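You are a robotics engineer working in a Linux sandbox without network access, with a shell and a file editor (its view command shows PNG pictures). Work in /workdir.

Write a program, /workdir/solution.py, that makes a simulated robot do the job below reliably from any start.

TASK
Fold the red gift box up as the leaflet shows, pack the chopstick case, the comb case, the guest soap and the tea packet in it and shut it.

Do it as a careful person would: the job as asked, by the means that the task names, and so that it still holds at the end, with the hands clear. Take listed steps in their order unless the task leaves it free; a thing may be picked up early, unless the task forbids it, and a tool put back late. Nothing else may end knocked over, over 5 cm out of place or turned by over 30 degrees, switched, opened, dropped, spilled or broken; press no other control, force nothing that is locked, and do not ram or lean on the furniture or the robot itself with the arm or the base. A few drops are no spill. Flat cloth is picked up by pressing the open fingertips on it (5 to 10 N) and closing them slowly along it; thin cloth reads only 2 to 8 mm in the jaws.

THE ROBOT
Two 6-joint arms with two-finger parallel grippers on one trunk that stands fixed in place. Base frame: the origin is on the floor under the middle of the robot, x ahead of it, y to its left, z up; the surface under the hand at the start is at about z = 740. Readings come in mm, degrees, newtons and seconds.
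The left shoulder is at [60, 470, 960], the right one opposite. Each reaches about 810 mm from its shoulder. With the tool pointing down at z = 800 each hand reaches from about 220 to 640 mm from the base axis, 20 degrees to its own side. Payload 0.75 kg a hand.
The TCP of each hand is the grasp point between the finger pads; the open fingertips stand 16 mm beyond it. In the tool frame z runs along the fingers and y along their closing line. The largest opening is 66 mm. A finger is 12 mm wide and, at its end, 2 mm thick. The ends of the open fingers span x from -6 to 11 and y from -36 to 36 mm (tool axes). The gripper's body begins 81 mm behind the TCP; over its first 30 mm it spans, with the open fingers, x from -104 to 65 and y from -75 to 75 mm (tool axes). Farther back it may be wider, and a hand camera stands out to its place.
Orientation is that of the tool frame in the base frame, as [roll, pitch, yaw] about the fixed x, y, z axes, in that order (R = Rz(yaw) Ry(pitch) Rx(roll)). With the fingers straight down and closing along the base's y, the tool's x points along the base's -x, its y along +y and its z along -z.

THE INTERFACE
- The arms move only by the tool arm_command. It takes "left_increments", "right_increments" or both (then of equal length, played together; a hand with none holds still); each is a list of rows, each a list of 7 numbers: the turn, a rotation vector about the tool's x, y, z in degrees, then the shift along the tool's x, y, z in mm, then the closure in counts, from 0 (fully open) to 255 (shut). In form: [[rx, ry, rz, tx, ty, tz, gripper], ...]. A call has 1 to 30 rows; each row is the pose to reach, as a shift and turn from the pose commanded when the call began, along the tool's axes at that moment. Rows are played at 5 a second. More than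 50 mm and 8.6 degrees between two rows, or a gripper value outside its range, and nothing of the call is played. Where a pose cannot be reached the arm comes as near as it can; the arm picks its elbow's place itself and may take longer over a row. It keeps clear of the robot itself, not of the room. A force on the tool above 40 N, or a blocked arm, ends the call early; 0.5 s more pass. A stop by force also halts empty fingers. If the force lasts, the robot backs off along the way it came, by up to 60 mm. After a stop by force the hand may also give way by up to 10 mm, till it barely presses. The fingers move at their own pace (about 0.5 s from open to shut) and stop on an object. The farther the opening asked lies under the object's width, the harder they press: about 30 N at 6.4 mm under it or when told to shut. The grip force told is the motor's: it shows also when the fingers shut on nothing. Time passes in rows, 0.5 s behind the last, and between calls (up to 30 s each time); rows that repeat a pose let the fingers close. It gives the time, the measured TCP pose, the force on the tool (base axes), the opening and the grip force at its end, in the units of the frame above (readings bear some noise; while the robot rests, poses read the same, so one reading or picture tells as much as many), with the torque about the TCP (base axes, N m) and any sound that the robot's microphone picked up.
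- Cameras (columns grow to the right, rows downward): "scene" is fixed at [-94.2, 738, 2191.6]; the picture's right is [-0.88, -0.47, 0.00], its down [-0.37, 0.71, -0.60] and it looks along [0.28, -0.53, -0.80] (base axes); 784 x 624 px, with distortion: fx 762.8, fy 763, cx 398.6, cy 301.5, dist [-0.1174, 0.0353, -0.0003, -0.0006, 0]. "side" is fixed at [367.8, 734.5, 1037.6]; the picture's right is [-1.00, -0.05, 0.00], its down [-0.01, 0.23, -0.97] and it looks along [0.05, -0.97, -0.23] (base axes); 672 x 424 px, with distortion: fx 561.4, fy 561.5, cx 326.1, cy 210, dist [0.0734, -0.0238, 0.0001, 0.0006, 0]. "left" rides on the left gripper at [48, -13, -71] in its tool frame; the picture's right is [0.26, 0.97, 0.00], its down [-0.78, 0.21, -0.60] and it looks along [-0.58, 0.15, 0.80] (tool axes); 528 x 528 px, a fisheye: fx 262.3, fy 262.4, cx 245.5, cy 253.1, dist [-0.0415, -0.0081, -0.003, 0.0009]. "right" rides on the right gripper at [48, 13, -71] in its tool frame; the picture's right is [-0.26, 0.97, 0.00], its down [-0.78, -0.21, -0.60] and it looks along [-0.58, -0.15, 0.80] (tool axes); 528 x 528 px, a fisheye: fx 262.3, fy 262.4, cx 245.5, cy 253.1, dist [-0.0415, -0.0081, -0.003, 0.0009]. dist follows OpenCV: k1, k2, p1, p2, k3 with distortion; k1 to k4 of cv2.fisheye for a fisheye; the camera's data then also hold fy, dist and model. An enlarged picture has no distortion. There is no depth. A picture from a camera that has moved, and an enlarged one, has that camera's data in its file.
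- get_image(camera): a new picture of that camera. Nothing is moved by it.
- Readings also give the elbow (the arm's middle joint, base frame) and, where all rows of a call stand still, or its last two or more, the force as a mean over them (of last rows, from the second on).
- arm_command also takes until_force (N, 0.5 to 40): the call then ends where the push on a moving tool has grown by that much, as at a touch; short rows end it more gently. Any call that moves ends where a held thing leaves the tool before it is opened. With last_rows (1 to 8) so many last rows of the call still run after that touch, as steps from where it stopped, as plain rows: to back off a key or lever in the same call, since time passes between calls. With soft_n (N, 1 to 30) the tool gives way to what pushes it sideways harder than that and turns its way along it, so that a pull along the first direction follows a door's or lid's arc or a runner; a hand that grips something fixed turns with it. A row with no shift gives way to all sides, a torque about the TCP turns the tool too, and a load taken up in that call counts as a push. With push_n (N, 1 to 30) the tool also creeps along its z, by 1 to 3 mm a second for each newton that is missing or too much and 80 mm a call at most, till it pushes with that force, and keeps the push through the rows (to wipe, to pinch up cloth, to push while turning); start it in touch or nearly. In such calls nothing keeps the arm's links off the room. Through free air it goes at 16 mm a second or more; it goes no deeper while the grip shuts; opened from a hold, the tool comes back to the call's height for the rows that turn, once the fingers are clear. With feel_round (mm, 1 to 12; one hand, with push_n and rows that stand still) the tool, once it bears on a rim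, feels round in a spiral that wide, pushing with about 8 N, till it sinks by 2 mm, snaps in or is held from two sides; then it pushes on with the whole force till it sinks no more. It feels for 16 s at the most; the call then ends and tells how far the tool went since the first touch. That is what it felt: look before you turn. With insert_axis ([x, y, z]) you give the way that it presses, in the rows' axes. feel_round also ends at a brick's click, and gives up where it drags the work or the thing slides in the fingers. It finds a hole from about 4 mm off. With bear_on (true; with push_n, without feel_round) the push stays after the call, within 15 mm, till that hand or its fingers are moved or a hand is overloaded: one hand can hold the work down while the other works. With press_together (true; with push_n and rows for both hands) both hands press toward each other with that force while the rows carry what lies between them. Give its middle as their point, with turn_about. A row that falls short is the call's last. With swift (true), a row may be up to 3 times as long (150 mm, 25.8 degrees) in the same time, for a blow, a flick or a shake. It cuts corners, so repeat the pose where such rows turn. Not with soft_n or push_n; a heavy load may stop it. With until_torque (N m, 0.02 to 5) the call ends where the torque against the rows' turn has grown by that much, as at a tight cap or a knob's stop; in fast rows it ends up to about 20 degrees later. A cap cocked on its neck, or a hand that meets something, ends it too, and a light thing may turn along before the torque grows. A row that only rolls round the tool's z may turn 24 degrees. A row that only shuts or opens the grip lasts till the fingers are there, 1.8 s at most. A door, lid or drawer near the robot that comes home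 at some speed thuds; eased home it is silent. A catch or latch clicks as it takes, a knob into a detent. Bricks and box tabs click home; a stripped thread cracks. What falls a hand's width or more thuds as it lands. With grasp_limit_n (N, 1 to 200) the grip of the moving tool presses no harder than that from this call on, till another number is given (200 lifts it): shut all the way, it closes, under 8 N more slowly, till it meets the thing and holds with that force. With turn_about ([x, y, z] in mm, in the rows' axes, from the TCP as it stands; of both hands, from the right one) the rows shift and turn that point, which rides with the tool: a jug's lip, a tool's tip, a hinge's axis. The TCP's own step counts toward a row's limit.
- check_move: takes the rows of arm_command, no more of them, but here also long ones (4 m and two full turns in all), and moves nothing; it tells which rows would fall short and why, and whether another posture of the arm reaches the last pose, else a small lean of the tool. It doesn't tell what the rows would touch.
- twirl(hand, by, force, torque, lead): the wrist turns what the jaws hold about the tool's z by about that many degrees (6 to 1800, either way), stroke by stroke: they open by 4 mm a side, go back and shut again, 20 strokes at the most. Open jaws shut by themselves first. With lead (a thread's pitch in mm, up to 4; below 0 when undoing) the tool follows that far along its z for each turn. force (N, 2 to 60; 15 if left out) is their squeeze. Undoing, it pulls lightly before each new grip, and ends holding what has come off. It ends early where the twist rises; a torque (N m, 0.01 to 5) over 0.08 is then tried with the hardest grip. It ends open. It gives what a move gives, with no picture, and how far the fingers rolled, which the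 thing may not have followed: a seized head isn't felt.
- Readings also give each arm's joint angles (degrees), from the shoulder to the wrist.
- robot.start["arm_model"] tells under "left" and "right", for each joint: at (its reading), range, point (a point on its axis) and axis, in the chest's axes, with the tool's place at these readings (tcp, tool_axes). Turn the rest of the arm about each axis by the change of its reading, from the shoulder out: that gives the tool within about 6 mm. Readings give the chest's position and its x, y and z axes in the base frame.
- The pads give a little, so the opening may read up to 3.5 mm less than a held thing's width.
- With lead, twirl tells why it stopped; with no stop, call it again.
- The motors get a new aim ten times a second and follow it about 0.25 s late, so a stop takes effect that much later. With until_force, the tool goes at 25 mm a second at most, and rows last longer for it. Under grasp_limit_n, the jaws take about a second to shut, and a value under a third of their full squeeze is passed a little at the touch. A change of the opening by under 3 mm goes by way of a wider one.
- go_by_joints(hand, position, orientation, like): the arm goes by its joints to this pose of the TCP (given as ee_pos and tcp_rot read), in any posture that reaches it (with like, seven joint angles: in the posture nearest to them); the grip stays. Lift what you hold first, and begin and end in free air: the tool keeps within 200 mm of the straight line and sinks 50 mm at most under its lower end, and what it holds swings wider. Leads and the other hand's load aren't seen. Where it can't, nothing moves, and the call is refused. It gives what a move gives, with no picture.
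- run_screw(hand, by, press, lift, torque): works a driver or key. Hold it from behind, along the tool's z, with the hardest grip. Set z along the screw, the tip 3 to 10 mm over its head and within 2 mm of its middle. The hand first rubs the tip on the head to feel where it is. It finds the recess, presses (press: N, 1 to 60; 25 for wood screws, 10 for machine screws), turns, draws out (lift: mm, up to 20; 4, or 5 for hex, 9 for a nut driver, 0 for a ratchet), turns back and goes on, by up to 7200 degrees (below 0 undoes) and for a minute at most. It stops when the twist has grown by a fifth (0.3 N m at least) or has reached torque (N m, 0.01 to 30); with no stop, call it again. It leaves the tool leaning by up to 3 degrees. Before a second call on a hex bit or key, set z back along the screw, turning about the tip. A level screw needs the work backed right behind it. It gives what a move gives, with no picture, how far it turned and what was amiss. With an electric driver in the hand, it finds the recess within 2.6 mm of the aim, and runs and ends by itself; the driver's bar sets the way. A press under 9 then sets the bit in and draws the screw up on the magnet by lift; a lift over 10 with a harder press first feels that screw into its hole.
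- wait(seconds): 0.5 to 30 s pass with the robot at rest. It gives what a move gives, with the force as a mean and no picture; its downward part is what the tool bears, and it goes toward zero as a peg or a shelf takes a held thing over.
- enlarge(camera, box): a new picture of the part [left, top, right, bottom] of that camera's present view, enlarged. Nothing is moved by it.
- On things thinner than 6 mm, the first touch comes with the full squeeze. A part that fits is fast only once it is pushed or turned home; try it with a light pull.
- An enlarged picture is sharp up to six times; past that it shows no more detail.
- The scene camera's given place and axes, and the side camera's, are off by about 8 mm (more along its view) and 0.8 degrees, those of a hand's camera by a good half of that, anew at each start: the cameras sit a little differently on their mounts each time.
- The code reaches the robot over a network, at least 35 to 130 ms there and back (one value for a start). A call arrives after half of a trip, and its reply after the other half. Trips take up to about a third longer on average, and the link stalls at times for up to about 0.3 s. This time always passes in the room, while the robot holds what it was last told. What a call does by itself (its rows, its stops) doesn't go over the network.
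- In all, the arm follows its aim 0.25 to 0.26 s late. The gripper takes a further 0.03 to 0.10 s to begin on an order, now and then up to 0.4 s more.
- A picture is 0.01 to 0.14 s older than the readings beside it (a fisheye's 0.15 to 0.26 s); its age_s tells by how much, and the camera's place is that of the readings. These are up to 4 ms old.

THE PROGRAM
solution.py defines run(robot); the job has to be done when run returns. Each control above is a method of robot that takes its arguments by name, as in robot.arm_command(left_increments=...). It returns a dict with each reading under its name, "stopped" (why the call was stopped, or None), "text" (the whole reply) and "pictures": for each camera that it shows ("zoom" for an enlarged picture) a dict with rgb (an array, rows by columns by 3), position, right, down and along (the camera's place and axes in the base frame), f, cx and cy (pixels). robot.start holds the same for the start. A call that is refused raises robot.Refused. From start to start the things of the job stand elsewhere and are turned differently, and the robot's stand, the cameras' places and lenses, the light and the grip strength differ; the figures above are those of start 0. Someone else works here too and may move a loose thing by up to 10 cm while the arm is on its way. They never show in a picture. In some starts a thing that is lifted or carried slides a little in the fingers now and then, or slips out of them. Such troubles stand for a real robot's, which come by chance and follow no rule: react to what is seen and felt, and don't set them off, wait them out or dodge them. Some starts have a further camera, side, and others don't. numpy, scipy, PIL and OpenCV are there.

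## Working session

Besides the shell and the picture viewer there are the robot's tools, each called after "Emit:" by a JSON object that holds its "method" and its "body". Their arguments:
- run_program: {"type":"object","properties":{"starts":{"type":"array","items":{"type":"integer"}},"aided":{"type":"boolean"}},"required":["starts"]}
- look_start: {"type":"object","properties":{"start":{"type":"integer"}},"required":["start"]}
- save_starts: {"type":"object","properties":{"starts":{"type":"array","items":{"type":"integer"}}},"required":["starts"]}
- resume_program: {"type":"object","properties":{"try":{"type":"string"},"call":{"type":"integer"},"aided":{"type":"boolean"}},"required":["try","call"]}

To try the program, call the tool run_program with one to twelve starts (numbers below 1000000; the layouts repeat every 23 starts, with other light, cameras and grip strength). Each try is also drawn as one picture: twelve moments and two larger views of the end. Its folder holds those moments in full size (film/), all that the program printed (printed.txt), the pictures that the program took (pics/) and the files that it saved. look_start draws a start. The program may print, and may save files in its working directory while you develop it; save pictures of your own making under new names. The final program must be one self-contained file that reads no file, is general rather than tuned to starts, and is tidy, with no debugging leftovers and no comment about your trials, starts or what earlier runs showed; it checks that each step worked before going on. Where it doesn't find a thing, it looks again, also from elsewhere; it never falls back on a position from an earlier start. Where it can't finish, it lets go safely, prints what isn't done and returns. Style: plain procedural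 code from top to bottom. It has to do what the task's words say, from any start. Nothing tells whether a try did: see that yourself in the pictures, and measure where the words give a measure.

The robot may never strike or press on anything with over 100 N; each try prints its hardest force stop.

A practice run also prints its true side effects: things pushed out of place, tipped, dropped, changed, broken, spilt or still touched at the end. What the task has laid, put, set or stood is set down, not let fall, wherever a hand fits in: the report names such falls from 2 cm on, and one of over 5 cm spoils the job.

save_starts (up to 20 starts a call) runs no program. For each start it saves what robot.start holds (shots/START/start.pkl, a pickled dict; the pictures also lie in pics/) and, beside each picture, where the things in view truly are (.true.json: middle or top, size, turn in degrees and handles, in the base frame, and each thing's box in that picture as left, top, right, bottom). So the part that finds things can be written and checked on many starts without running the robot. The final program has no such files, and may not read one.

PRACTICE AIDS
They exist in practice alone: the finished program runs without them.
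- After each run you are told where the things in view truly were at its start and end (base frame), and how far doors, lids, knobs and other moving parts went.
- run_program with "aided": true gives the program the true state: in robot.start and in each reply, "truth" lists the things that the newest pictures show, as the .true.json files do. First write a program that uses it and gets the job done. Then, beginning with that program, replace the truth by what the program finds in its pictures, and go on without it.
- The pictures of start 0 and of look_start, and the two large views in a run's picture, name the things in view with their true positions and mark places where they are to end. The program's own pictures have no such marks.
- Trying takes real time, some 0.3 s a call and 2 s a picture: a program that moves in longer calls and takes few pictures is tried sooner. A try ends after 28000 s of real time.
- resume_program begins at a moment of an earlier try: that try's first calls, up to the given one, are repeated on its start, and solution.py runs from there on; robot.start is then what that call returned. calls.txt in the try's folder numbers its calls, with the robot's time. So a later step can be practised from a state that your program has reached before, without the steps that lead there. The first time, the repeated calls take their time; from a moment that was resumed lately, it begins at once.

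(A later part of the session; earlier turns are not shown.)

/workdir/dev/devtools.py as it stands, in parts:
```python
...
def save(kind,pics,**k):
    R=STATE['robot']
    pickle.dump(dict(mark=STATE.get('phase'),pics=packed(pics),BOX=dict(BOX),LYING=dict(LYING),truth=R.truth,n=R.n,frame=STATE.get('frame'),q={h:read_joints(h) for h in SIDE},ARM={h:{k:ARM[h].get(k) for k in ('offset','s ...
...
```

Emit:
{"method": "run_program", "body": {"starts": [183,185,186,187,188,189,190,191,192,193,194]}}

```text
start 183: the program ran to its end; ended at 1316 s after 723 calls; force stops 0; side effects: none; picture: runs/080_start183/film.png
truly, at the start (base frame, mm): red gift box middle [370.0, -95.0, 741.0], turned -59.0 degrees; chopstick case middle [339.0, 176.0, 748.0], turned 7.0 degrees; red gift box inside top [374.0, -93.0, 742.0], turned -59.0 degrees; comb case middle [590.0, -310.0, 748.0], turned -53.0 degrees; guest soap middle [451.0, 260.0, 749.0], turned -89.0 degrees; tea packet middle [350.0, -512.0, 749.0], turned 3.0 degrees; red gift box left back ear middle [378.0, 53.0, 741.0], turned to 0.0 degrees (shut 90.0, open 0.0); red gift box left outer wall middle [303.0, 16.0, 741.0], turned to 0.0 degrees (shut 90.0, open 0.0); red gift box left wall top middle [287.0, 42.0, 741.0], turned to 0.0 degrees (shut 90.0, open 0.0); red gift box left inner wall middle [272.0, 68.0, 741.0], turned to 0.0 degrees (shut 90.0, open 0.0); red gift box left lid wing middle [457.0, 90.0, 741.0], turned to 0.0 degrees (shut 90.0, open 0.0); red gift box left front ear middle [236.0, -33.0, 741.0], turned to -0.0 degrees (shut 90.0, open 0.0); red gift box back wall middle [443.0, -52.0, 741.0], turned to -0.0 degrees (shut 90.0, open 0.0); red gift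 box right front ear middle [363.0, -243.0, 741.0], turned to -0.0 degrees (shut 90.0, open 0.0); red gift box lid middle [514.0, -9.0, 741.0], turned to -0.0 degrees (shut 90.0, open 0.0); red gift box right inner wall middle [469.0, -258.0, 741.0], turned to 0.0 degrees (shut 90.0, open 0.0)
truly, at the end (base frame, mm): red gift box middle [347.0, -33.0, 741.0], turned -90.0 degrees; chopstick case middle [335.0, -33.0, 768.0], turned 89.0 degrees; red gift box inside top [351.0, -33.0, 742.0], turned -90.0 degrees; comb case middle [349.0, -31.0, 750.0], turned 0.0 degrees; guest soap middle [347.0, 25.0, 751.0], turned 178.0 degrees; tea packet middle [343.0, -84.0, 751.0], turned 179.0 degrees; knurled post middle [325.0, 345.0, 780.0], turned 90.0 degrees; knurled post middle [415.0, 345.0, 780.0], turned 90.0 degrees; red gift box right wall top middle [348.0, -132.0, 798.0], turned to 89.9 degrees (shut 90.0, open 0.0); red gift box left wall top middle [347.0, 66.0, 798.0], turned to 94.6 degrees (shut 90.0, open 0.0); red gift box right outer wall middle [348.0, -134.0, 770.0], turned to 89.5 degrees (shut 90.0, open 0.0); red gift box left outer wall middle [347.0, 68.0, 770.0], turned to 89.5 degrees (shut 90.0, open 0.0); offer board middle [542.0, 360.0, 815.0], turned -90.0 degrees; red gift box left back ear middle [381.0, 66.0, 770.0], turned to 89.5 degrees (shut 90.0, open 0.0); red gift box left lid wing middle [352.0, 59.0, 774.0], turned to 91.6 degrees (shut 90.0, open 0.0); red gift box right back ear middle [381.0, -131.0, 770.0], turned to 89.5 degrees (shut 90.0, open 0.0)
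truly, parts that move: red gift box left back ear turns from 90 (shut) to 0 (open) degrees: 0 at the start, -9.3 to 148.8 on the way, 89.5 at the end; red gift box left outer wall turns from 90 (shut) to 0 (open) degrees: 0 at the start, -0.1 to 90.4 on the way, 89.5 at the end; red gift box left wall top turns from 90 (shut) to 0 (open) degrees: 0 at the start, -1.3 to 125.5 on the way, 94.6 at the end; red gift box left inner wall turns from 90 (shut) to 0 (open) degrees: 0 at the start, 0 to 90.7 on the way, 85.3 at the end; red gift box left lid wing turns from 90 (shut) to 0 (open) degrees: 0 at the start, -12.8 to 153.9 on the way, 91.6 at the end; red gift box left front ear turns from 90 (shut) to 0 (open) degrees: -0 at the start, -10.8 to 147 on the way, 89.5 at the end; red gift box back wall turns from 90 (shut) to 0 (open) degrees: -0 at the start, -1.5 to 85.9 on the way, 85.9 at the end; red gift box right front ear turns from 90 (shut) to 0 (open) degrees: -0 at the start, -10.8 to 146.8 on the way, 89.5 at the end
trouble with the guest soap: the jaws did not close on it
The box is folded, packed and shut.

start 185: the program ran to its end; ended at 1212 s after 657 calls; force stops 0; side effects: none; picture: runs/080_start185/film.png
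truly, at the start (base frame, mm): red gift box middle [371.0, -160.0, 741.0], turned -95.0 degrees; chopstick case middle [406.0, 178.0, 748.0], turned -20.0 degrees; red gift box inside top [375.0, -160.0, 742.0], turned -95.0 degrees; comb case middle [572.0, -459.0, 748.0], turned -76.0 degrees; guest soap middle [341.0, 293.0, 749.0], turned 175.0 degrees; tea packet middle [559.0, -361.0, 749.0], turned 176.0 degrees; red gift box right back ear middle [443.0, -290.0, 741.0], turned to 0.0 degrees (shut 90.0, open 0.0); red gift box left inner wall middle [388.0, 30.0, 741.0], turned to 0.0 degrees (shut 90.0, open 0.0); red gift box right wall top middle [358.0, -320.0, 741.0], turned to 0.0 degrees (shut 90.0, open 0.0); red gift box right inner wall middle [355.0, -350.0, 741.0], turned to 0.0 degrees (shut 90.0, open 0.0); red gift box right outer wall middle [360.0, -289.0, 741.0], turned to 0.0 degrees (shut 90.0, open 0.0); red gift box left wall top middle [385.0, 0.0, 741.0], turned to 0.0 degrees (shut 90.0, open 0.0); red gift box right lid wing middle [531.0, -288.0, 741.0], turned to 0.0 degrees (shut 90.0, open 0.0); red gift box left front ear middle [299.0, -30.0, 741.0], turned to -0.0 degrees (shut 90.0, open 0.0); red gift box left outer wall middle [382.0, -31.0, 741.0], turned to 0.0 degrees (shut 90.0, open 0.0); red gift box right front ear middle [278.0, -276.0, 741.0], turned to -0.0 degrees (shut 90.0, open 0.0)
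truly, at the end (base frame, mm): red gift box middle [342.0, -23.0, 741.0], turned -90.0 degrees; red gift box inside top [346.0, -23.0, 742.0], turned -90.0 degrees; comb case middle [341.0, -23.0, 750.0], turned 0.0 degrees; tea packet middle [340.0, -74.0, 751.0], turned -180.0 degrees; knurled post middle [325.0, 345.0, 780.0], turned 90.0 degrees; knurled post middle [415.0, 345.0, 780.0], turned 90.0 degrees; red gift box left wall top middle [341.0, 76.0, 798.0], turned to 91.8 degrees (shut 90.0, open 0.0); red gift box right wall top middle [342.0, -121.0, 798.0], turned to 91.3 degrees (shut 90.0, open 0.0); red gift box left outer wall middle [341.0, 78.0, 770.0], turned to 89.5 degrees (shut 90.0, open 0.0); red gift box left back ear middle [375.0, 76.0, 770.0], turned to 89.5 degrees (shut 90.0, open 0.0); offer board middle [542.0, 360.0, 815.0], turned -90.0 degrees; red gift box left lid wing middle [345.0, 69.0, 775.0], turned to 92.6 degrees (shut 90.0, open 0.0); red gift box right outer wall middle [342.0, -124.0, 770.0], turned to 89.5 degrees (shut 90.0, open 0.0); red gift box left inner wall middle [341.0, 74.0, 770.0], turned to 88.2 degrees (shut 90.0, open 0.0); red gift box right back ear middle [376.0, -121.0, 770.0], turned to 89.5 degrees (shut 90.0, open 0.0); red gift box right lid wing middle [346.0, -114.0, 775.0], turned to 94.1 degrees (shut 90.0, open 0.0)
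truly, parts that move: red gift box right back ear turns from 90 (shut) to 0 (open) degrees: 0 at the start, -1.2 to 146.5 on the way, 89.5 at the end; red gift box left inner wall turns from 90 (shut) to 0 (open) degrees: 0 at the start, 0 to 105.7 on the way, 88.2 at the end; red gift box right wall top turns from 90 (shut) to 0 (open) degrees: 0 at the start, 0 to 125.2 on the way, 91.3 at the end; red gift box right inner wall turns from 90 (shut) to 0 (open) degrees: 0 at the start, 0 to 106.2 on the way, 88.3 at the end; red gift box right outer wall turns from 90 (shut) to 0 (open) degrees: 0 at the start, 0 to 90.4 on the way, 89.5 at the end; red gift box left wall top turns from 90 (shut) to 0 (open) degrees: 0 at the start, -0.7 to 126.3 on the way, 91.8 at the end; red gift box right lid wing turns from 90 (shut) to 0 (open) degrees: 0 at the start, 0 to 158.1 on the way, 94.1 at the end; red gift box left front ear turns from 90 (shut) to 0 (open) degrees: -0 at the start, -8.7 to 146 on the way, 89.5 at the end
The box is folded, packed and shut.

start 186: the program ran to its end; ended at 1268 s after 696 calls; force stops 0; side effects: none; picture: runs/080_start186/film.png
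truly, at the start (base frame, mm): red gift box middle [402.0, -102.0, 741.0], turned -127.0 degrees; chopstick case middle [324.0, 193.0, 748.0], turned 54.0 degrees; red gift box inside top [405.0, -105.0, 742.0], turned -127.0 degrees; comb case middle [300.0, -528.0, 748.0], turned -64.0 degrees; guest soap middle [502.0, 108.0, 751.0], turned 73.0 degrees; tea packet middle [413.0, -440.0, 749.0], turned -32.0 degrees; red gift box left front ear middle [410.0, 46.0, 741.0], turned to -0.0 degrees (shut 90.0, open 0.0); red gift box front wall middle [335.0, -52.0, 741.0], turned to 0.0 degrees (shut 90.0, open 0.0); red gift box left outer wall middle [480.0, 1.0, 741.0], turned to -0.0 degrees (shut 90.0, open 0.0); red gift box left wall top middle [499.0, 26.0, 741.0], turned to -0.0 degrees (shut 90.0, open 0.0); red gift box left inner wall middle [517.0, 50.0, 741.0], turned to -0.0 degrees (shut 90.0, open 0.0); red gift box right front ear middle [262.0, -151.0, 741.0], turned to 0.0 degrees (shut 90.0, open 0.0); red gift box left back ear middle [542.0, -54.0, 741.0], turned to -0.0 degrees (shut 90.0, open 0.0); red gift box back wall middle [470.0, -153.0, 741.0], turned to -0.0 degrees (shut 90.0, open 0.0); red gift box right outer wall middle [324.0, -206.0, 741.0], turned to -0.0 degrees (shut 90.0, open 0.0); knurled post middle [325.0, 295.0, 780.0], turned 90.0 degrees
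truly, at the end (base frame, mm): red gift box middle [342.0, -35.0, 741.0], turned -91.0 degrees; chopstick case middle [328.0, -40.0, 768.0], turned -92.0 degrees; red gift box inside top [346.0, -35.0, 742.0], turned -91.0 degrees; comb case middle [343.0, -34.0, 750.0], turned 0.0 degrees; guest soap middle [344.0, 25.0, 751.0], turned 177.0 degrees; tea packet middle [342.0, -88.0, 751.0], turned 2.0 degrees; knurled post middle [325.0, 295.0, 780.0], turned 90.0 degrees; knurled post middle [415.0, 295.0, 780.0], turned 90.0 degrees; red gift box left wall top middle [343.0, 64.0, 798.0], turned to 91.3 degrees (shut 90.0, open 0.0); red gift box right wall top middle [341.0, -134.0, 798.0], turned to 90.2 degrees (shut 90.0, open 0.0); offer board middle [542.0, 310.0, 815.0], turned -90.0 degrees; red gift box left outer wall middle [343.0, 66.0, 770.0], turned to 89.5 degrees (shut 90.0, open 0.0); red gift box left back ear middle [377.0, 63.0, 770.0], turned to 89.5 degrees (shut 90.0, open 0.0); red gift box left lid wing middle [348.0, 57.0, 774.0], turned to 93.2 degrees (shut 90.0, open 0.0); red gift box right outer wall middle [341.0, -136.0, 770.0], turned to 89.5 degrees (shut 90.0, open 0.0); red gift box left inner wall middle [343.0, 62.0, 770.0], turned to 88.7 degrees (shut 90.0, open 0.0)
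truly, parts that move: red gift box left front ear turns from 90 (shut) to 0 (open) degrees: -0 at the start, -9.4 to 146 on the way, 89.5 at the end; red gift box front wall turns from 90 (shut) to 0 (open) degrees: 0 at the start, 0 to 145.3 on the way, 85.6 at the end; red gift box left outer wall turns from 90 (shut) to 0 (open) degrees: -0 at the start, -0.3 to 90.8 on the way, 89.5 at the end; red gift box left wall top turns from 90 (shut) to 0 (open) degrees: -0 at the start, -0.9 to 127.2 on the way, 91.3 at the end; red gift box left inner wall turns from 90 (shut) to 0 (open) degrees: -0 at the start, -0 to 107.5 on the way, 88.7 at the end; red gift box right front ear turns from 90 (shut) to 0 (open) degrees: 0 at the start, -9.4 to 148.8 on the way, 89.5 at the end; red gift box left back ear turns from 90 (shut) to 0 (open) degrees: -0 at the start, -11.9 to 146.2 on the way, 89.5 at the end; red gift box back wall turns from 90 (shut) to 0 (open) degrees: -0 at the start, -0.8 to 85.5 on the way, 85.5 at the end
trouble with the guest soap: stopped in row 8 (left hand): the held thing left the tool; the commanded pose is now the measured one
trouble with the comb case: stopped in row 4 (right hand): the held thing left the tool; the commanded pose is now the measured one
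The box is folded, packed and shut.

start 187: the program ran to its end; ended at 1203 s after 689 calls; force stops 0; side effects: gift chopsticks was dropped, not set down; chopstick case was let fall 9 cm into its place; picture: runs/080_start187/film.png
truly, at the start (base frame, mm): red gift box middle [354.0, -122.0, 741.0], turned -61.0 degrees; chopstick case middle [342.0, 250.0, 748.0], turned -51.0 degrees; red gift box inside top [357.0, -120.0, 742.0], turned -61.0 degrees; comb case middle [422.0, -419.0, 748.0], turned 14.0 degrees; guest soap middle [521.0, 156.0, 749.0], turned 93.0 degrees; tea packet middle [587.0, -398.0, 749.0], turned -158.0 degrees; red gift box right inner wall middle [447.0, -288.0, 741.0], turned to 0.0 degrees (shut 90.0, open 0.0); red gift box right wall top middle [432.0, -262.0, 741.0], turned to 0.0 degrees (shut 90.0, open 0.0); red gift box right front ear middle [342.0, -270.0, 741.0], turned to -0.0 degrees (shut 90.0, open 0.0); red gift box right outer wall middle [417.0, -235.0, 741.0], turned to 0.0 degrees (shut 90.0, open 0.0); red gift box left wall top middle [275.0, 18.0, 741.0], turned to 0.0 degrees (shut 90.0, open 0.0); red gift box left inner wall middle [260.0, 44.0, 741.0], turned to 0.0 degrees (shut 90.0, open 0.0); red gift box left outer wall middle [290.0, -9.0, 741.0], turned to 0.0 degrees (shut 90.0, open 0.0); red gift box right back ear middle [486.0, -188.0, 741.0], turned to 0.0 degrees (shut 90.0, open 0.0); red gift box left back ear middle [366.0, 26.0, 741.0], turned to 0.0 degrees (shut 90.0, open 0.0); red gift box left front ear middle [221.0, -55.0, 741.0], turned to -0.0 degrees (shut 90.0, open 0.0)
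truly, at the end (base frame, mm): red gift box middle [354.0, -23.0, 741.0], turned -90.0 degrees; chopstick case middle [327.0, -12.0, 768.0], turned 84.0 degrees; red gift box inside top [358.0, -23.0, 742.0], turned -90.0 degrees; comb case middle [353.0, -20.0, 750.0], turned 177.0 degrees; guest soap middle [352.0, 23.0, 751.0], turned -2.0 degrees; tea packet middle [354.0, -85.0, 751.0], turned 11.0 degrees; knurled post middle [325.0, 345.0, 780.0], turned 90.0 degrees; knurled post middle [415.0, 345.0, 780.0], turned 90.0 degrees; red gift box left wall top middle [354.0, 75.0, 798.0], turned to 96.1 degrees (shut 90.0, open 0.0); red gift box right wall top middle [354.0, -122.0, 798.0], turned to 90.9 degrees (shut 90.0, open 0.0); offer board middle [542.0, 360.0, 815.0], turned -90.0 degrees; red gift box left outer wall middle [354.0, 78.0, 770.0], turned to 89.5 degrees (shut 90.0, open 0.0); red gift box right outer wall middle [354.0, -124.0, 770.0], turned to 89.5 degrees (shut 90.0, open 0.0); red gift box right back ear middle [388.0, -122.0, 770.0], turned to 89.5 degrees (shut 90.0, open 0.0); red gift box right lid wing middle [358.0, -115.0, 775.0], turned to 93.0 degrees (shut 90.0, open 0.0); red gift box left back ear middle [387.0, 75.0, 770.0], turned to 89.5 degrees (shut 90.0, open 0.0)
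truly, parts that move: red gift box right inner wall turns from 90 (shut) to 0 (open) degrees: 0 at the start, 0 to 106.2 on the way, 88.6 at the end; red gift box right wall top turns from 90 (shut) to 0 (open) degrees: 0 at the start, 0 to 124.9 on the way, 90.9 at the end; red gift box right front ear turns from 90 (shut) to 0 (open) degrees: -0 at the start, -6.4 to 151.5 on the way, 89.5 at the end; red gift box right outer wall turns from 90 (shut) to 0 (open) degrees: 0 at the start, 0 to 90.3 on the way, 89.5 at the end; red gift box left wall top turns from 90 (shut) to 0 (open) degrees: 0 at the start, -1.3 to 125.3 on the way, 96.1 at the end; red gift box left inner wall turns from 90 (shut) to 0 (open) degrees: 0 at the start, 0 to 107.3 on the way, 83.9 at the end; red gift box left outer wall turns from 90 (shut) to 0 (open) degrees: 0 at the start, -0.1 to 90.9 on the way, 89.5 at the end; red gift box right back ear turns from 90 (shut) to 0 (open) degrees: 0 at the start, -1.2 to 145.2 on the way, 89.5 at the end
trouble with the guest soap: stopped in row 4 (left hand): the held thing left the tool; the commanded pose is now the measured one
trouble with the chopstick case: stopped in row 30 (left hand): the held thing left the tool; the commanded pose is now the measured one
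The box is folded, packed and shut.

start 188: the program ran to its end; ended at 1233 s after 693 calls; force stops 0; side effects: none; picture: runs/080_start188/film.png
truly, at the start (base frame, mm): red gift box middle [374.0, -106.0, 741.0], turned -63.0 degrees; chopstick case middle [261.0, 217.0, 748.0], turned -87.0 degrees; red gift box inside top [378.0, -104.0, 742.0], turned -63.0 degrees; comb case middle [298.0, -530.0, 748.0], turned 37.0 degrees; guest soap middle [610.0, 84.0, 750.0], turned -140.0 degrees; tea packet middle [474.0, -404.0, 749.0], turned 13.0 degrees; red gift box right front ear middle [357.0, -253.0, 741.0], turned to -0.0 degrees (shut 90.0, open 0.0); red gift box right inner wall middle [461.0, -275.0, 741.0], turned to -0.0 degrees (shut 90.0, open 0.0); red gift box right wall top middle [448.0, -248.0, 741.0], turned to -0.0 degrees (shut 90.0, open 0.0); red gift box right outer wall middle [433.0, -221.0, 741.0], turned to -0.0 degrees (shut 90.0, open 0.0); red gift box left back ear middle [392.0, 42.0, 741.0], turned to 0.0 degrees (shut 90.0, open 0.0); red gift box left wall top middle [301.0, 37.0, 741.0], turned to 0.0 degrees (shut 90.0, open 0.0); red gift box left outer wall middle [315.0, 10.0, 741.0], turned to 0.0 degrees (shut 90.0, open 0.0); red gift box left inner wall middle [288.0, 64.0, 741.0], turned to 0.0 degrees (shut 90.0, open 0.0); red gift box front wall middle [300.0, -144.0, 741.0], turned to 0.0 degrees (shut 90.0, open 0.0); red gift box left lid wing middle [474.0, 73.0, 741.0], turned to 0.0 degrees (shut 90.0, open 0.0)
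truly, at the end (base frame, mm): red gift box middle [340.0, -28.0, 741.0], turned -90.0 degrees; chopstick case middle [328.0, -28.0, 768.0], turned 89.0 degrees; red gift box inside top [344.0, -28.0, 742.0], turned -90.0 degrees; comb case middle [341.0, -25.0, 750.0], turned 180.0 degrees; guest soap middle [339.0, 31.0, 751.0], turned 173.0 degrees; tea packet middle [337.0, -80.0, 751.0], turned 179.0 degrees; knurled post middle [325.0, 345.0, 780.0], turned 90.0 degrees; knurled post middle [415.0, 345.0, 780.0], turned 90.0 degrees; red gift box right wall top middle [340.0, -126.0, 798.0], turned to 89.4 degrees (shut 90.0, open 0.0); red gift box left wall top middle [341.0, 71.0, 798.0], turned to 91.8 degrees (shut 90.0, open 0.0); red gift box right outer wall middle [340.0, -129.0, 770.0], turned to 89.5 degrees (shut 90.0, open 0.0); red gift box left outer wall middle [341.0, 73.0, 770.0], turned to 89.5 degrees (shut 90.0, open 0.0); red gift box right back ear middle [373.0, -126.0, 770.0], turned to 89.5 degrees (shut 90.0, open 0.0); red gift box right inner wall middle [340.0, -124.0, 770.0], turned to 90.2 degrees (shut 90.0, open 0.0); red gift box right lid wing middle [344.0, -117.0, 775.0], turned to 97.4 degrees (shut 90.0, open 0.0); red gift box left back ear middle [374.0, 71.0, 770.0], turned to 89.5 degrees (shut 90.0, open 0.0)
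truly, parts that move: red gift box right front ear turns from 90 (shut) to 0 (open) degrees: -0 at the start, -12.8 to 149.8 on the way, 89.5 at the end; red gift box right inner wall turns from 90 (shut) to 0 (open) degrees: -0 at the start, -0 to 105.3 on the way, 90.2 at the end; red gift box right wall top turns from 90 (shut) to 0 (open) degrees: -0 at the start, -0 to 128.3 on the way, 89.4 at the end; red gift box right outer wall turns from 90 (shut) to 0 (open) degrees: -0 at the start, -0 to 90.4 on the way, 89.5 at the end; red gift box left back ear turns from 90 (shut) to 0 (open) degrees: 0 at the start, -12.2 to 147.4 on the way, 89.5 at the end; red gift box left wall top turns from 90 (shut) to 0 (open) degrees: 0 at the start, -0.7 to 128.8 on the way, 91.8 at the end; red gift box left outer wall turns from 90 (shut) to 0 (open) degrees: 0 at the start, -0.1 to 90.6 on the way, 89.5 at the end; red gift box left inner wall turns from 90 (shut) to 0 (open) degrees: 0 at the start, 0 to 107.1 on the way, 88.2 at the end
trouble with the guest soap: the jaws did not close on it
The box is folded, packed and shut.

start 189: the program ran to its end; ended at 1208 s after 681 calls; force stops 0; side effects: none; picture: runs/080_start189/film.png
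truly, at the start (base frame, mm): red gift box middle [363.0, -113.0, 741.0], turned -100.0 degrees; chopstick case middle [397.0, 193.0, 748.0], turned -157.0 degrees; red gift box inside top [367.0, -114.0, 742.0], turned -100.0 degrees; comb case middle [296.0, -409.0, 748.0], turned 105.0 degrees; guest soap middle [406.0, 285.0, 749.0], turned -149.0 degrees; tea packet middle [441.0, -380.0, 749.0], turned 24.0 degrees; red gift box left front ear middle [302.0, 22.0, 741.0], turned to -0.0 degrees (shut 90.0, open 0.0); red gift box left wall top middle [390.0, 45.0, 741.0], turned to 0.0 degrees (shut 90.0, open 0.0); red gift box left outer wall middle [385.0, 15.0, 741.0], turned to 0.0 degrees (shut 90.0, open 0.0); red gift box left inner wall middle [395.0, 75.0, 741.0], turned to 0.0 degrees (shut 90.0, open 0.0); red gift box right inner wall middle [331.0, -301.0, 741.0], turned to 0.0 degrees (shut 90.0, open 0.0); red gift box left back ear middle [466.0, -6.0, 741.0], turned to 0.0 degrees (shut 90.0, open 0.0); red gift box right wall top middle [336.0, -271.0, 741.0], turned to 0.0 degrees (shut 90.0, open 0.0); red gift box right back ear middle [424.0, -248.0, 741.0], turned to 0.0 degrees (shut 90.0, open 0.0); red gift box front wall middle [280.0, -99.0, 741.0], turned to 0.0 degrees (shut 90.0, open 0.0); red gift box right outer wall middle [341.0, -241.0, 741.0], turned to 0.0 degrees (shut 90.0, open 0.0)
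truly, at the end (base frame, mm): red gift box middle [332.0, -29.0, 741.0], turned -91.0 degrees; chopstick case middle [321.0, -28.0, 768.0], turned -91.0 degrees; red gift box inside top [336.0, -29.0, 742.0], turned -91.0 degrees; comb case middle [332.0, -28.0, 750.0], turned -179.0 degrees; guest soap middle [331.0, 24.0, 751.0], turned 178.0 degrees; tea packet middle [328.0, -80.0, 751.0], turned 180.0 degrees; knurled post middle [325.0, 345.0, 780.0], turned 90.0 degrees; knurled post middle [415.0, 345.0, 780.0], turned 90.0 degrees; red gift box left wall top middle [334.0, 70.0, 798.0], turned to 92.4 degrees (shut 90.0, open 0.0); red gift box right wall top middle [331.0, -127.0, 798.0], turned to 90.6 degrees (shut 90.0, open 0.0); red gift box left outer wall middle [334.0, 73.0, 770.0], turned to 89.5 degrees (shut 90.0, open 0.0); red gift box right back ear middle [364.0, -128.0, 770.0], turned to 89.5 degrees (shut 90.0, open 0.0); red gift box right outer wall middle [331.0, -130.0, 770.0], turned to 89.5 degrees (shut 90.0, open 0.0); red gift box left lid wing middle [339.0, 63.0, 774.0], turned to 91.2 degrees (shut 90.0, open 0.0); red gift box left back ear middle [367.0, 70.0, 770.0], turned to 89.5 degrees (shut 90.0, open 0.0); red gift box left inner wall middle [334.0, 68.0, 770.0], turned to 87.6 degrees (shut 90.0, open 0.0)
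truly, parts that move: red gift box left front ear turns from 90 (shut) to 0 (open) degrees: -0 at the start, -10.7 to 146.1 on the way, 89.4 at the end; red gift box left wall top turns from 90 (shut) to 0 (open) degrees: 0 at the start, -1.3 to 124.2 on the way, 92.4 at the end; red gift box left outer wall turns from 90 (shut) to 0 (open) degrees: 0 at the start, -0.1 to 90.3 on the way, 89.5 at the end; red gift box left inner wall turns from 90 (shut) to 0 (open) degrees: 0 at the start, 0 to 105.4 on the way, 87.6 at the end; red gift box right inner wall turns from 90 (shut) to 0 (open) degrees: 0 at the start, 0 to 106.6 on the way, 89 at the end; red gift box left back ear turns from 90 (shut) to 0 (open) degrees: 0 at the start, -11.4 to 143.8 on the way, 89.5 at the end; red gift box right wall top turns from 90 (shut) to 0 (open) degrees: 0 at the start, 0 to 127 on the way, 90.6 at the end; red gift box right back ear turns from 90 (shut) to 0 (open) degrees: 0 at the start, -1.2 to 142.6 on the way, 89.5 at the end
The box is folded, packed and shut.

start 190: the program ran to its end; ended at 1174 s after 659 calls; force stops 0; side effects: none; picture: runs/080_start190/film.png
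truly, at the start (base frame, mm): red gift box middle [325.0, -95.0, 741.0], turned -87.0 degrees; chopstick case middle [380.0, 207.0, 748.0], turned 61.0 degrees; red gift box inside top [329.0, -95.0, 742.0], turned -87.0 degrees; comb case middle [463.0, -514.0, 748.0], turned -70.0 degrees; guest soap middle [544.0, 100.0, 749.0], turned -96.0 degrees; tea packet middle [552.0, -351.0, 749.0], turned 0.0 degrees; red gift box right inner wall middle [335.0, -285.0, 741.0], turned to 0.0 degrees (shut 90.0, open 0.0); red gift box right wall top middle [334.0, -255.0, 741.0], turned to 0.0 degrees (shut 90.0, open 0.0); red gift box right outer wall middle [332.0, -224.0, 741.0], turned to 0.0 degrees (shut 90.0, open 0.0); red gift box right front ear middle [249.0, -222.0, 741.0], turned to -0.0 degrees (shut 90.0, open 0.0); red gift box right back ear middle [414.0, -213.0, 741.0], turned to 0.0 degrees (shut 90.0, open 0.0); red gift box right lid wing middle [500.0, -199.0, 741.0], turned to 0.0 degrees (shut 90.0, open 0.0); red gift box left outer wall middle [318.0, 34.0, 741.0], turned to 0.0 degrees (shut 90.0, open 0.0); red gift box front wall middle [241.0, -100.0, 741.0], turned to 0.0 degrees (shut 90.0, open 0.0); red gift box left wall top middle [316.0, 65.0, 741.0], turned to 0.0 degrees (shut 90.0, open 0.0); red gift box left front ear middle [235.0, 23.0, 741.0], turned to -0.0 degrees (shut 90.0, open 0.0)
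truly, at the end (base frame, mm): red gift box middle [344.0, -21.0, 741.0], turned -87.0 degrees; chopstick case middle [333.0, -22.0, 768.0], turned 92.0 degrees; red gift box inside top [348.0, -20.0, 742.0], turned -87.0 degrees; comb case middle [345.0, -22.0, 750.0], turned 5.0 degrees; guest soap middle [342.0, 31.0, 751.0], turned 3.0 degrees; tea packet middle [343.0, -75.0, 751.0], turned -177.0 degrees; knurled post middle [325.0, 345.0, 780.0], turned 90.0 degrees; knurled post middle [415.0, 345.0, 780.0], turned 90.0 degrees; red gift box right wall top middle [349.0, -119.0, 798.0], turned to 91.1 degrees (shut 90.0, open 0.0); red gift box left wall top middle [339.0, 78.0, 798.0], turned to 94.4 degrees (shut 90.0, open 0.0); offer board middle [542.0, 360.0, 815.0], turned -90.0 degrees; red gift box right outer wall middle [349.0, -122.0, 770.0], turned to 89.5 degrees (shut 90.0, open 0.0); red gift box left outer wall middle [339.0, 80.0, 770.0], turned to 89.5 degrees (shut 90.0, open 0.0); red gift box left back ear middle [372.0, 79.0, 769.0], turned to 89.5 degrees (shut 90.0, open 0.0); red gift box right lid wing middle [352.0, -112.0, 775.0], turned to 92.6 degrees (shut 90.0, open 0.0); red gift box left lid wing middle [343.0, 71.0, 775.0], turned to 92.5 degrees (shut 90.0, open 0.0)
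truly, parts that move: red gift box right inner wall turns from 90 (shut) to 0 (open) degrees: 0 at the start, 0 to 106 on the way, 88.5 at the end; red gift box right wall top turns from 90 (shut) to 0 (open) degrees: 0 at the start, 0 to 127.1 on the way, 91.1 at the end; red gift box right outer wall turns from 90 (shut) to 0 (open) degrees: 0 at the start, -0.2 to 90.4 on the way, 89.5 at the end; red gift box right front ear turns from 90 (shut) to 0 (open) degrees: -0 at the start, -6.4 to 148.5 on the way, 89.5 at the end; red gift box right back ear turns from 90 (shut) to 0 (open) degrees: 0 at the start, -1.2 to 146.7 on the way, 89.5 at the end; red gift box right lid wing turns from 90 (shut) to 0 (open) degrees: 0 at the start, 0 to 155.5 on the way, 92.6 at the end; red gift box left outer wall turns from 90 (shut) to 0 (open) degrees: 0 at the start, -0.1 to 90.5 on the way, 89.5 at the end; red gift box front wall turns from 90 (shut) to 0 (open) degrees: 0 at the start, 0 to 143.2 on the way, 84.8 at the end
The box is folded, packed and shut.

start 191: the program ran to its end; ended at 1271 s after 672 calls; force stops 0; side effects: none; picture: runs/080_start191/film.png
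truly, at the start (base frame, mm): red gift box middle [345.0, -85.0, 741.0], turned -60.0 degrees; chopstick case middle [396.0, 224.0, 748.0], turned -7.0 degrees; red gift box inside top [348.0, -83.0, 742.0], turned -60.0 degrees; comb case middle [282.0, -401.0, 748.0], turned 115.0 degrees; guest soap middle [518.0, 134.0, 750.0], turned -48.0 degrees; tea packet middle [459.0, -384.0, 749.0], turned -99.0 degrees; red gift box right inner wall middle [441.0, -250.0, 741.0], turned to -0.0 degrees (shut 90.0, open 0.0); red gift box right wall top middle [426.0, -224.0, 741.0], turned to -0.0 degrees (shut 90.0, open 0.0); red gift box right outer wall middle [410.0, -197.0, 741.0], turned to -0.0 degrees (shut 90.0, open 0.0); red gift box right front ear middle [335.0, -233.0, 741.0], turned to -0.0 degrees (shut 90.0, open 0.0); red gift box right back ear middle [479.0, -150.0, 741.0], turned to -0.0 degrees (shut 90.0, open 0.0); red gift box left outer wall middle [279.0, 26.0, 741.0], turned to 0.0 degrees (shut 90.0, open 0.0); red gift box left wall top middle [264.0, 53.0, 741.0], turned to -0.0 degrees (shut 90.0, open 0.0); red gift box left inner wall middle [248.0, 79.0, 741.0], turned to -0.0 degrees (shut 90.0, open 0.0); red gift box left back ear middle [354.0, 63.0, 741.0], turned to 0.0 degrees (shut 90.0, open 0.0); red gift box left front ear middle [211.0, -21.0, 741.0], turned to 0.0 degrees (shut 90.0, open 0.0)
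truly, at the end (base frame, mm): red gift box middle [345.0, -33.0, 741.0], turned -90.0 degrees; chopstick case middle [332.0, -37.0, 768.0], turned -91.0 degrees; red gift box inside top [349.0, -33.0, 742.0], turned -90.0 degrees; comb case middle [347.0, -30.0, 750.0], turned 0.0 degrees; guest soap middle [343.0, 25.0, 751.0], turned 177.0 degrees; tea packet middle [344.0, -86.0, 751.0], turned 0.0 degrees; knurled post middle [325.0, 345.0, 780.0], turned 90.0 degrees; knurled post middle [415.0, 345.0, 780.0], turned 90.0 degrees; red gift box left wall top middle [345.0, 66.0, 798.0], turned to 91.8 degrees (shut 90.0, open 0.0); red gift box right wall top middle [344.0, -132.0, 798.0], turned to 90.0 degrees (shut 90.0, open 0.0); red gift box left outer wall middle [345.0, 68.0, 770.0], turned to 89.5 degrees (shut 90.0, open 0.0); red gift box right outer wall middle [344.0, -134.0, 770.0], turned to 89.5 degrees (shut 90.0, open 0.0); red gift box left lid wing middle [349.0, 58.0, 775.0], turned to 94.3 degrees (shut 90.0, open 0.0); red gift box left back ear middle [378.0, 66.0, 769.0], turned to 89.5 degrees (shut 90.0, open 0.0); red gift box left inner wall middle [345.0, 63.0, 770.0], turned to 88.2 degrees (shut 90.0, open 0.0); red gift box right back ear middle [377.0, -132.0, 769.0], turned to 89.5 degrees (shut 90.0, open 0.0)
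truly, parts that move: red gift box right inner wall turns from 90 (shut) to 0 (open) degrees: -0 at the start, -0 to 105.8 on the way, 89.5 at the end; red gift box right wall top turns from 90 (shut) to 0 (open) degrees: -0 at the start, -0 to 126.7 on the way, 90 at the end; red gift box right outer wall turns from 90 (shut) to 0 (open) degrees: -0 at the start, -0.1 to 90.3 on the way, 89.5 at the end; red gift box right front ear turns from 90 (shut) to 0 (open) degrees: -0 at the start, -11.3 to 141.9 on the way, 89.5 at the end; red gift box right back ear turns from 90 (shut) to 0 (open) degrees: -0 at the start, -1.2 to 136.6 on the way, 89.5 at the end; red gift box left outer wall turns from 90 (shut) to 0 (open) degrees: 0 at the start, -0.1 to 90.4 on the way, 89.5 at the end; red gift box left wall top turns from 90 (shut) to 0 (open) degrees: -0 at the start, -1.3 to 126 on the way, 91.8 at the end; red gift box left inner wall turns from 90 (shut) to 0 (open) degrees: -0 at the start, -0 to 91.6 on the way, 88.2 at the end
The box is folded, packed and shut.

start 192: the program ran to its end; ended at 1314 s after 704 calls; force stops 0; side effects: none; picture: runs/080_start192/film.png
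truly, at the start (base frame, mm): red gift box middle [406.0, -130.0, 741.0], turned -122.0 degrees; chopstick case middle [602.0, 90.0, 748.0], turned 145.0 degrees; red gift box inside top [409.0, -132.0, 742.0], turned -122.0 degrees; comb case middle [362.0, -394.0, 748.0], turned 77.0 degrees; guest soap middle [455.0, 140.0, 749.0], turned 112.0 degrees; tea packet middle [682.0, -351.0, 749.0], turned -167.0 degrees; red gift box right back ear middle [410.0, -278.0, 741.0], turned to 0.0 degrees (shut 90.0, open 0.0); red gift box right wall top middle [320.0, -265.0, 741.0], turned to 0.0 degrees (shut 90.0, open 0.0); red gift box right inner wall middle [304.0, -291.0, 741.0], turned to 0.0 degrees (shut 90.0, open 0.0); red gift box right outer wall middle [337.0, -239.0, 741.0], turned to 0.0 degrees (shut 90.0, open 0.0); red gift box right lid wing middle [488.0, -317.0, 741.0], turned to 0.0 degrees (shut 90.0, open 0.0); red gift box back wall middle [478.0, -175.0, 741.0], turned to -0.0 degrees (shut 90.0, open 0.0); red gift box right front ear middle [270.0, -189.0, 741.0], turned to -0.0 degrees (shut 90.0, open 0.0); red gift box lid middle [548.0, -220.0, 741.0], turned to -0.0 degrees (shut 90.0, open 0.0); red gift box left front ear middle [402.0, 19.0, 741.0], turned to -0.0 degrees (shut 90.0, open 0.0); red gift box tuck flap middle [616.0, -263.0, 741.0], turned to -0.0 degrees (shut 90.0, open 0.0)
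truly, at the end (base frame, mm): red gift box middle [341.0, -25.0, 741.0], turned -90.0 degrees; chopstick case middle [329.0, -21.0, 768.0], turned 90.0 degrees; red gift box inside top [345.0, -25.0, 742.0], turned -90.0 degrees; comb case middle [346.0, -25.0, 750.0], turned 180.0 degrees; guest soap middle [340.0, 30.0, 751.0], turned 180.0 degrees; tea packet middle [338.0, -78.0, 751.0], turned 180.0 degrees; knurled post middle [325.0, 345.0, 780.0], turned 90.0 degrees; knurled post middle [415.0, 345.0, 780.0], turned 90.0 degrees; red gift box left wall top middle [341.0, 74.0, 798.0], turned to 95.6 degrees (shut 90.0, open 0.0); red gift box right wall top middle [341.0, -124.0, 798.0], turned to 89.9 degrees (shut 90.0, open 0.0); red gift box left outer wall middle [341.0, 76.0, 770.0], turned to 89.5 degrees (shut 90.0, open 0.0); red gift box right outer wall middle [341.0, -126.0, 770.0], turned to 89.5 degrees (shut 90.0, open 0.0); red gift box left lid wing middle [345.0, 67.0, 775.0], turned to 92.2 degrees (shut 90.0, open 0.0); red gift box left back ear middle [374.0, 74.0, 769.0], turned to 89.5 degrees (shut 90.0, open 0.0); red gift box left inner wall middle [341.0, 71.0, 770.0], turned to 84.3 degrees (shut 90.0, open 0.0); red gift box right back ear middle [374.0, -123.0, 769.0], turned to 89.5 degrees (shut 90.0, open 0.0)
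truly, parts that move: red gift box right back ear turns from 90 (shut) to 0 (open) degrees: 0 at the start, -1.2 to 147.1 on the way, 89.5 at the end; red gift box right wall top turns from 90 (shut) to 0 (open) degrees: 0 at the start, 0 to 127 on the way, 89.9 at the end; red gift box right inner wall turns from 90 (shut) to 0 (open) degrees: 0 at the start, 0 to 103.5 on the way, 89.6 at the end; red gift box right outer wall turns from 90 (shut) to 0 (open) degrees: 0 at the start, -0.1 to 90.4 on the way, 89.5 at the end; red gift box right lid wing turns from 90 (shut) to 0 (open) degrees: 0 at the start, 0 to 159.6 on the way, 95.1 at the end; red gift box back wall turns from 90 (shut) to 0 (open) degrees: -0 at the start, -0.7 to 86.2 on the way, 86.2 at the end; red gift box right front ear turns from 90 (shut) to 0 (open) degrees: -0 at the start, -13.5 to 148.7 on the way, 89.5 at the end; red gift box lid turns from 90 (shut) to 0 (open) degrees: -0 at the start, -3.2 to 95.9 on the way, 95.9 at the end
The box is folded, packed and shut.

start 193: the program ran to its end; ended at 1192 s after 670 calls; force stops 0; side effects: none; picture: runs/080_start193/film.png
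truly, at the start (base frame, mm): red gift box middle [362.0, -110.0, 741.0], turned -92.0 degrees; chopstick case middle [322.0, 215.0, 748.0], turned -45.0 degrees; red gift box inside top [366.0, -110.0, 742.0], turned -92.0 degrees; comb case middle [309.0, -510.0, 748.0], turned -144.0 degrees; guest soap middle [538.0, 106.0, 749.0], turned 88.0 degrees; tea packet middle [552.0, -375.0, 749.0], turned 98.0 degrees; red gift box left outer wall middle [366.0, 20.0, 741.0], turned to 0.0 degrees (shut 90.0, open 0.0); red gift box left wall top middle [367.0, 51.0, 741.0], turned to 0.0 degrees (shut 90.0, open 0.0); red gift box left inner wall middle [367.0, 81.0, 741.0], turned to 0.0 degrees (shut 90.0, open 0.0); red gift box left front ear middle [283.0, 15.0, 741.0], turned to -0.0 degrees (shut 90.0, open 0.0); red gift box right inner wall middle [357.0, -300.0, 741.0], turned to 0.0 degrees (shut 90.0, open 0.0); red gift box left back ear middle [448.0, 11.0, 741.0], turned to 0.0 degrees (shut 90.0, open 0.0); red gift box right wall top middle [358.0, -270.0, 741.0], turned to 0.0 degrees (shut 90.0, open 0.0); red gift box right outer wall middle [359.0, -239.0, 741.0], turned to 0.0 degrees (shut 90.0, open 0.0); red gift box right back ear middle [442.0, -235.0, 741.0], turned to 0.0 degrees (shut 90.0, open 0.0); red gift box right front ear middle [276.0, -230.0, 741.0], turned to -0.0 degrees (shut 90.0, open 0.0)
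truly, at the end (base frame, mm): red gift box middle [348.0, -26.0, 741.0], turned -92.0 degrees; chopstick case middle [336.0, -31.0, 768.0], turned 89.0 degrees; red gift box inside top [352.0, -26.0, 742.0], turned -92.0 degrees; comb case middle [343.0, -29.0, 750.0], turned 1.0 degrees; guest soap middle [347.0, 27.0, 751.0], turned 179.0 degrees; tea packet middle [346.0, -81.0, 751.0], turned 179.0 degrees; knurled post middle [325.0, 345.0, 780.0], turned 90.0 degrees; knurled post middle [415.0, 345.0, 780.0], turned 90.0 degrees; red gift box left wall top middle [351.0, 73.0, 798.0], turned to 91.1 degrees (shut 90.0, open 0.0); red gift box right wall top middle [345.0, -125.0, 798.0], turned to 88.7 degrees (shut 90.0, open 0.0); offer board middle [542.0, 360.0, 815.0], turned -90.0 degrees; red gift box left outer wall middle [351.0, 75.0, 770.0], turned to 89.5 degrees (shut 90.0, open 0.0); red gift box left lid wing middle [355.0, 66.0, 774.0], turned to 91.1 degrees (shut 90.0, open 0.0); red gift box left back ear middle [384.0, 71.0, 770.0], turned to 89.5 degrees (shut 90.0, open 0.0); red gift box left inner wall middle [351.0, 70.0, 770.0], turned to 88.8 degrees (shut 90.0, open 0.0); red gift box right outer wall middle [345.0, -127.0, 770.0], turned to 89.5 degrees (shut 90.0, open 0.0)
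truly, parts that move: red gift box left outer wall turns from 90 (shut) to 0 (open) degrees: 0 at the start, -0.2 to 91 on the way, 89.5 at the end; red gift box left wall top turns from 90 (shut) to 0 (open) degrees: 0 at the start, -0.7 to 129.2 on the way, 91.1 at the end; red gift box left inner wall turns from 90 (shut) to 0 (open) degrees: 0 at the start, 0 to 92.4 on the way, 88.8 at the end; red gift box left front ear turns from 90 (shut) to 0 (open) degrees: -0 at the start, -6.4 to 145 on the way, 89.5 at the end; red gift box right inner wall turns from 90 (shut) to 0 (open) degrees: 0 at the start, 0 to 107.6 on the way, 90.9 at the end; red gift box left back ear turns from 90 (shut) to 0 (open) degrees: 0 at the start, -12.4 to 149.6 on the way, 89.5 at the end; red gift box right wall top turns from 90 (shut) to 0 (open) degrees: 0 at the start, 0 to 124.3 on the way, 88.7 at the end; red gift box right outer wall turns from 90 (shut) to 0 (open) degrees: 0 at the start, 0 to 90.4 on the way, 89.5 at the end
The box is folded, packed and shut.

start 194: the program ran to its end; ended at 1261 s after 666 calls; force stops 0; side effects: none; picture: runs/080_start194/film.png
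truly, at the start (base frame, mm): red gift box middle [369.0, -85.0, 741.0], turned -68.0 degrees; chopstick case middle [326.0, 253.0, 748.0], turned 1.0 degrees; red gift box inside top [372.0, -83.0, 742.0], turned -68.0 degrees; comb case middle [400.0, -446.0, 748.0], turned -134.0 degrees; guest soap middle [592.0, 150.0, 749.0], turned 95.0 degrees; tea packet middle [592.0, -260.0, 749.0], turned 35.0 degrees; red gift box right front ear middle [339.0, -230.0, 741.0], turned to -0.0 degrees (shut 90.0, open 0.0); red gift box right inner wall middle [441.0, -261.0, 741.0], turned to 0.0 degrees (shut 90.0, open 0.0); red gift box right wall top middle [430.0, -233.0, 741.0], turned to 0.0 degrees (shut 90.0, open 0.0); red gift box right outer wall middle [418.0, -204.0, 741.0], turned to 0.0 degrees (shut 90.0, open 0.0); red gift box right back ear middle [492.0, -167.0, 741.0], turned to 0.0 degrees (shut 90.0, open 0.0); red gift box front wall middle [291.0, -117.0, 741.0], turned to 0.0 degrees (shut 90.0, open 0.0); red gift box left wall top middle [308.0, 64.0, 741.0], turned to 0.0 degrees (shut 90.0, open 0.0); red gift box left outer wall middle [319.0, 35.0, 741.0], turned to 0.0 degrees (shut 90.0, open 0.0); red gift box left inner wall middle [296.0, 92.0, 741.0], turned to 0.0 degrees (shut 90.0, open 0.0); red gift box left front ear middle [245.0, -2.0, 741.0], turned to -0.0 degrees (shut 90.0, open 0.0)
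truly, at the end (base frame, mm): red gift box middle [346.0, -30.0, 741.0], turned -91.0 degrees; chopstick case middle [331.0, -31.0, 768.0], turned -91.0 degrees; red gift box inside top [350.0, -30.0, 742.0], turned -91.0 degrees; comb case middle [345.0, -30.0, 750.0], turned 1.0 degrees; guest soap middle [344.0, 23.0, 751.0], turned 179.0 degrees; tea packet middle [340.0, -82.0, 751.0], turned -1.0 degrees; knurled post middle [325.0, 345.0, 780.0], turned 90.0 degrees; knurled post middle [415.0, 345.0, 780.0], turned 90.0 degrees; red gift box left wall top middle [347.0, 69.0, 798.0], turned to 93.2 degrees (shut 90.0, open 0.0); red gift box right wall top middle [346.0, -129.0, 798.0], turned to 89.7 degrees (shut 90.0, open 0.0); red gift box left outer wall middle [347.0, 71.0, 770.0], turned to 89.5 degrees (shut 90.0, open 0.0); red gift box left lid wing middle [352.0, 62.0, 774.0], turned to 91.9 degrees (shut 90.0, open 0.0); red gift box left back ear middle [381.0, 68.0, 770.0], turned to 89.5 degrees (shut 90.0, open 0.0); red gift box left inner wall middle [347.0, 66.0, 770.0], turned to 86.7 degrees (shut 90.0, open 0.0); offer board middle [542.0, 360.0, 815.0], turned -90.0 degrees; red gift box left front ear middle [314.0, 69.0, 770.0], turned to 89.5 degrees (shut 90.0, open 0.0)
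truly, parts that move: red gift box right front ear turns from 90 (shut) to 0 (open) degrees: -0 at the start, -10.4 to 148.6 on the way, 89.5 at the end; red gift box right inner wall turns from 90 (shut) to 0 (open) degrees: 0 at the start, 0 to 100.7 on the way, 89.8 at the end; red gift box right wall top turns from 90 (shut) to 0 (open) degrees: 0 at the start, 0 to 127.7 on the way, 89.7 at the end; red gift box right outer wall turns from 90 (shut) to 0 (open) degrees: 0 at the start, 0 to 90.3 on the way, 89.5 at the end; red gift box right back ear turns from 90 (shut) to 0 (open) degrees: 0 at the start, -1.2 to 146.7 on the way, 89.5 at the end; red gift box front wall turns from 90 (shut) to 0 (open) degrees: 0 at the start, 0 to 145.8 on the way, 85.1 at the end; red gift box left wall top turns from 90 (shut) to 0 (open) degrees: 0 at the start, -1.5 to 127.4 on the way, 93.2 at the end; red gift box left outer wall turns from 90 (shut) to 0 (open) degrees: 0 at the start, -0.1 to 90.9 on the way, 89.5 at the end
The box is folded, packed and shut.
```

```bash
cd /workdir && cmp solution.py runs/080_start194/solution.py && echo "solution.py is the program of batch 080" && grep -c '#dev\|pickle\|open(' solution.py; python3 - <<'EOF'
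from PIL import Image, ImageDraw
import glob
S=[183]+list(range(185,195))
W,H=400,320
M=Image.new('RGB',(W*4,H*3))
for i,s in enumerate(S):
    im=Image.open(sorted(glob.glob('runs/080_start%d/film/*.png'%s))[-1]).convert('RGB')
    w,h=im.size
    im=im.crop((int(w*.3),int(h*.25),int(w*.85),int(h*.8))).resize((W,H),Image.LANCZOS).point(lambda v:min(255,int(v*1.4)))
    ImageDraw.Draw(im).text((4,4),str(s),fill=(255,255,0)); M.paste(im,(i%4*W,i//4*H))
M.save('/tmp/ends_080.png')
EOF
```

```text
solution.py is the program of batch 080
0
```

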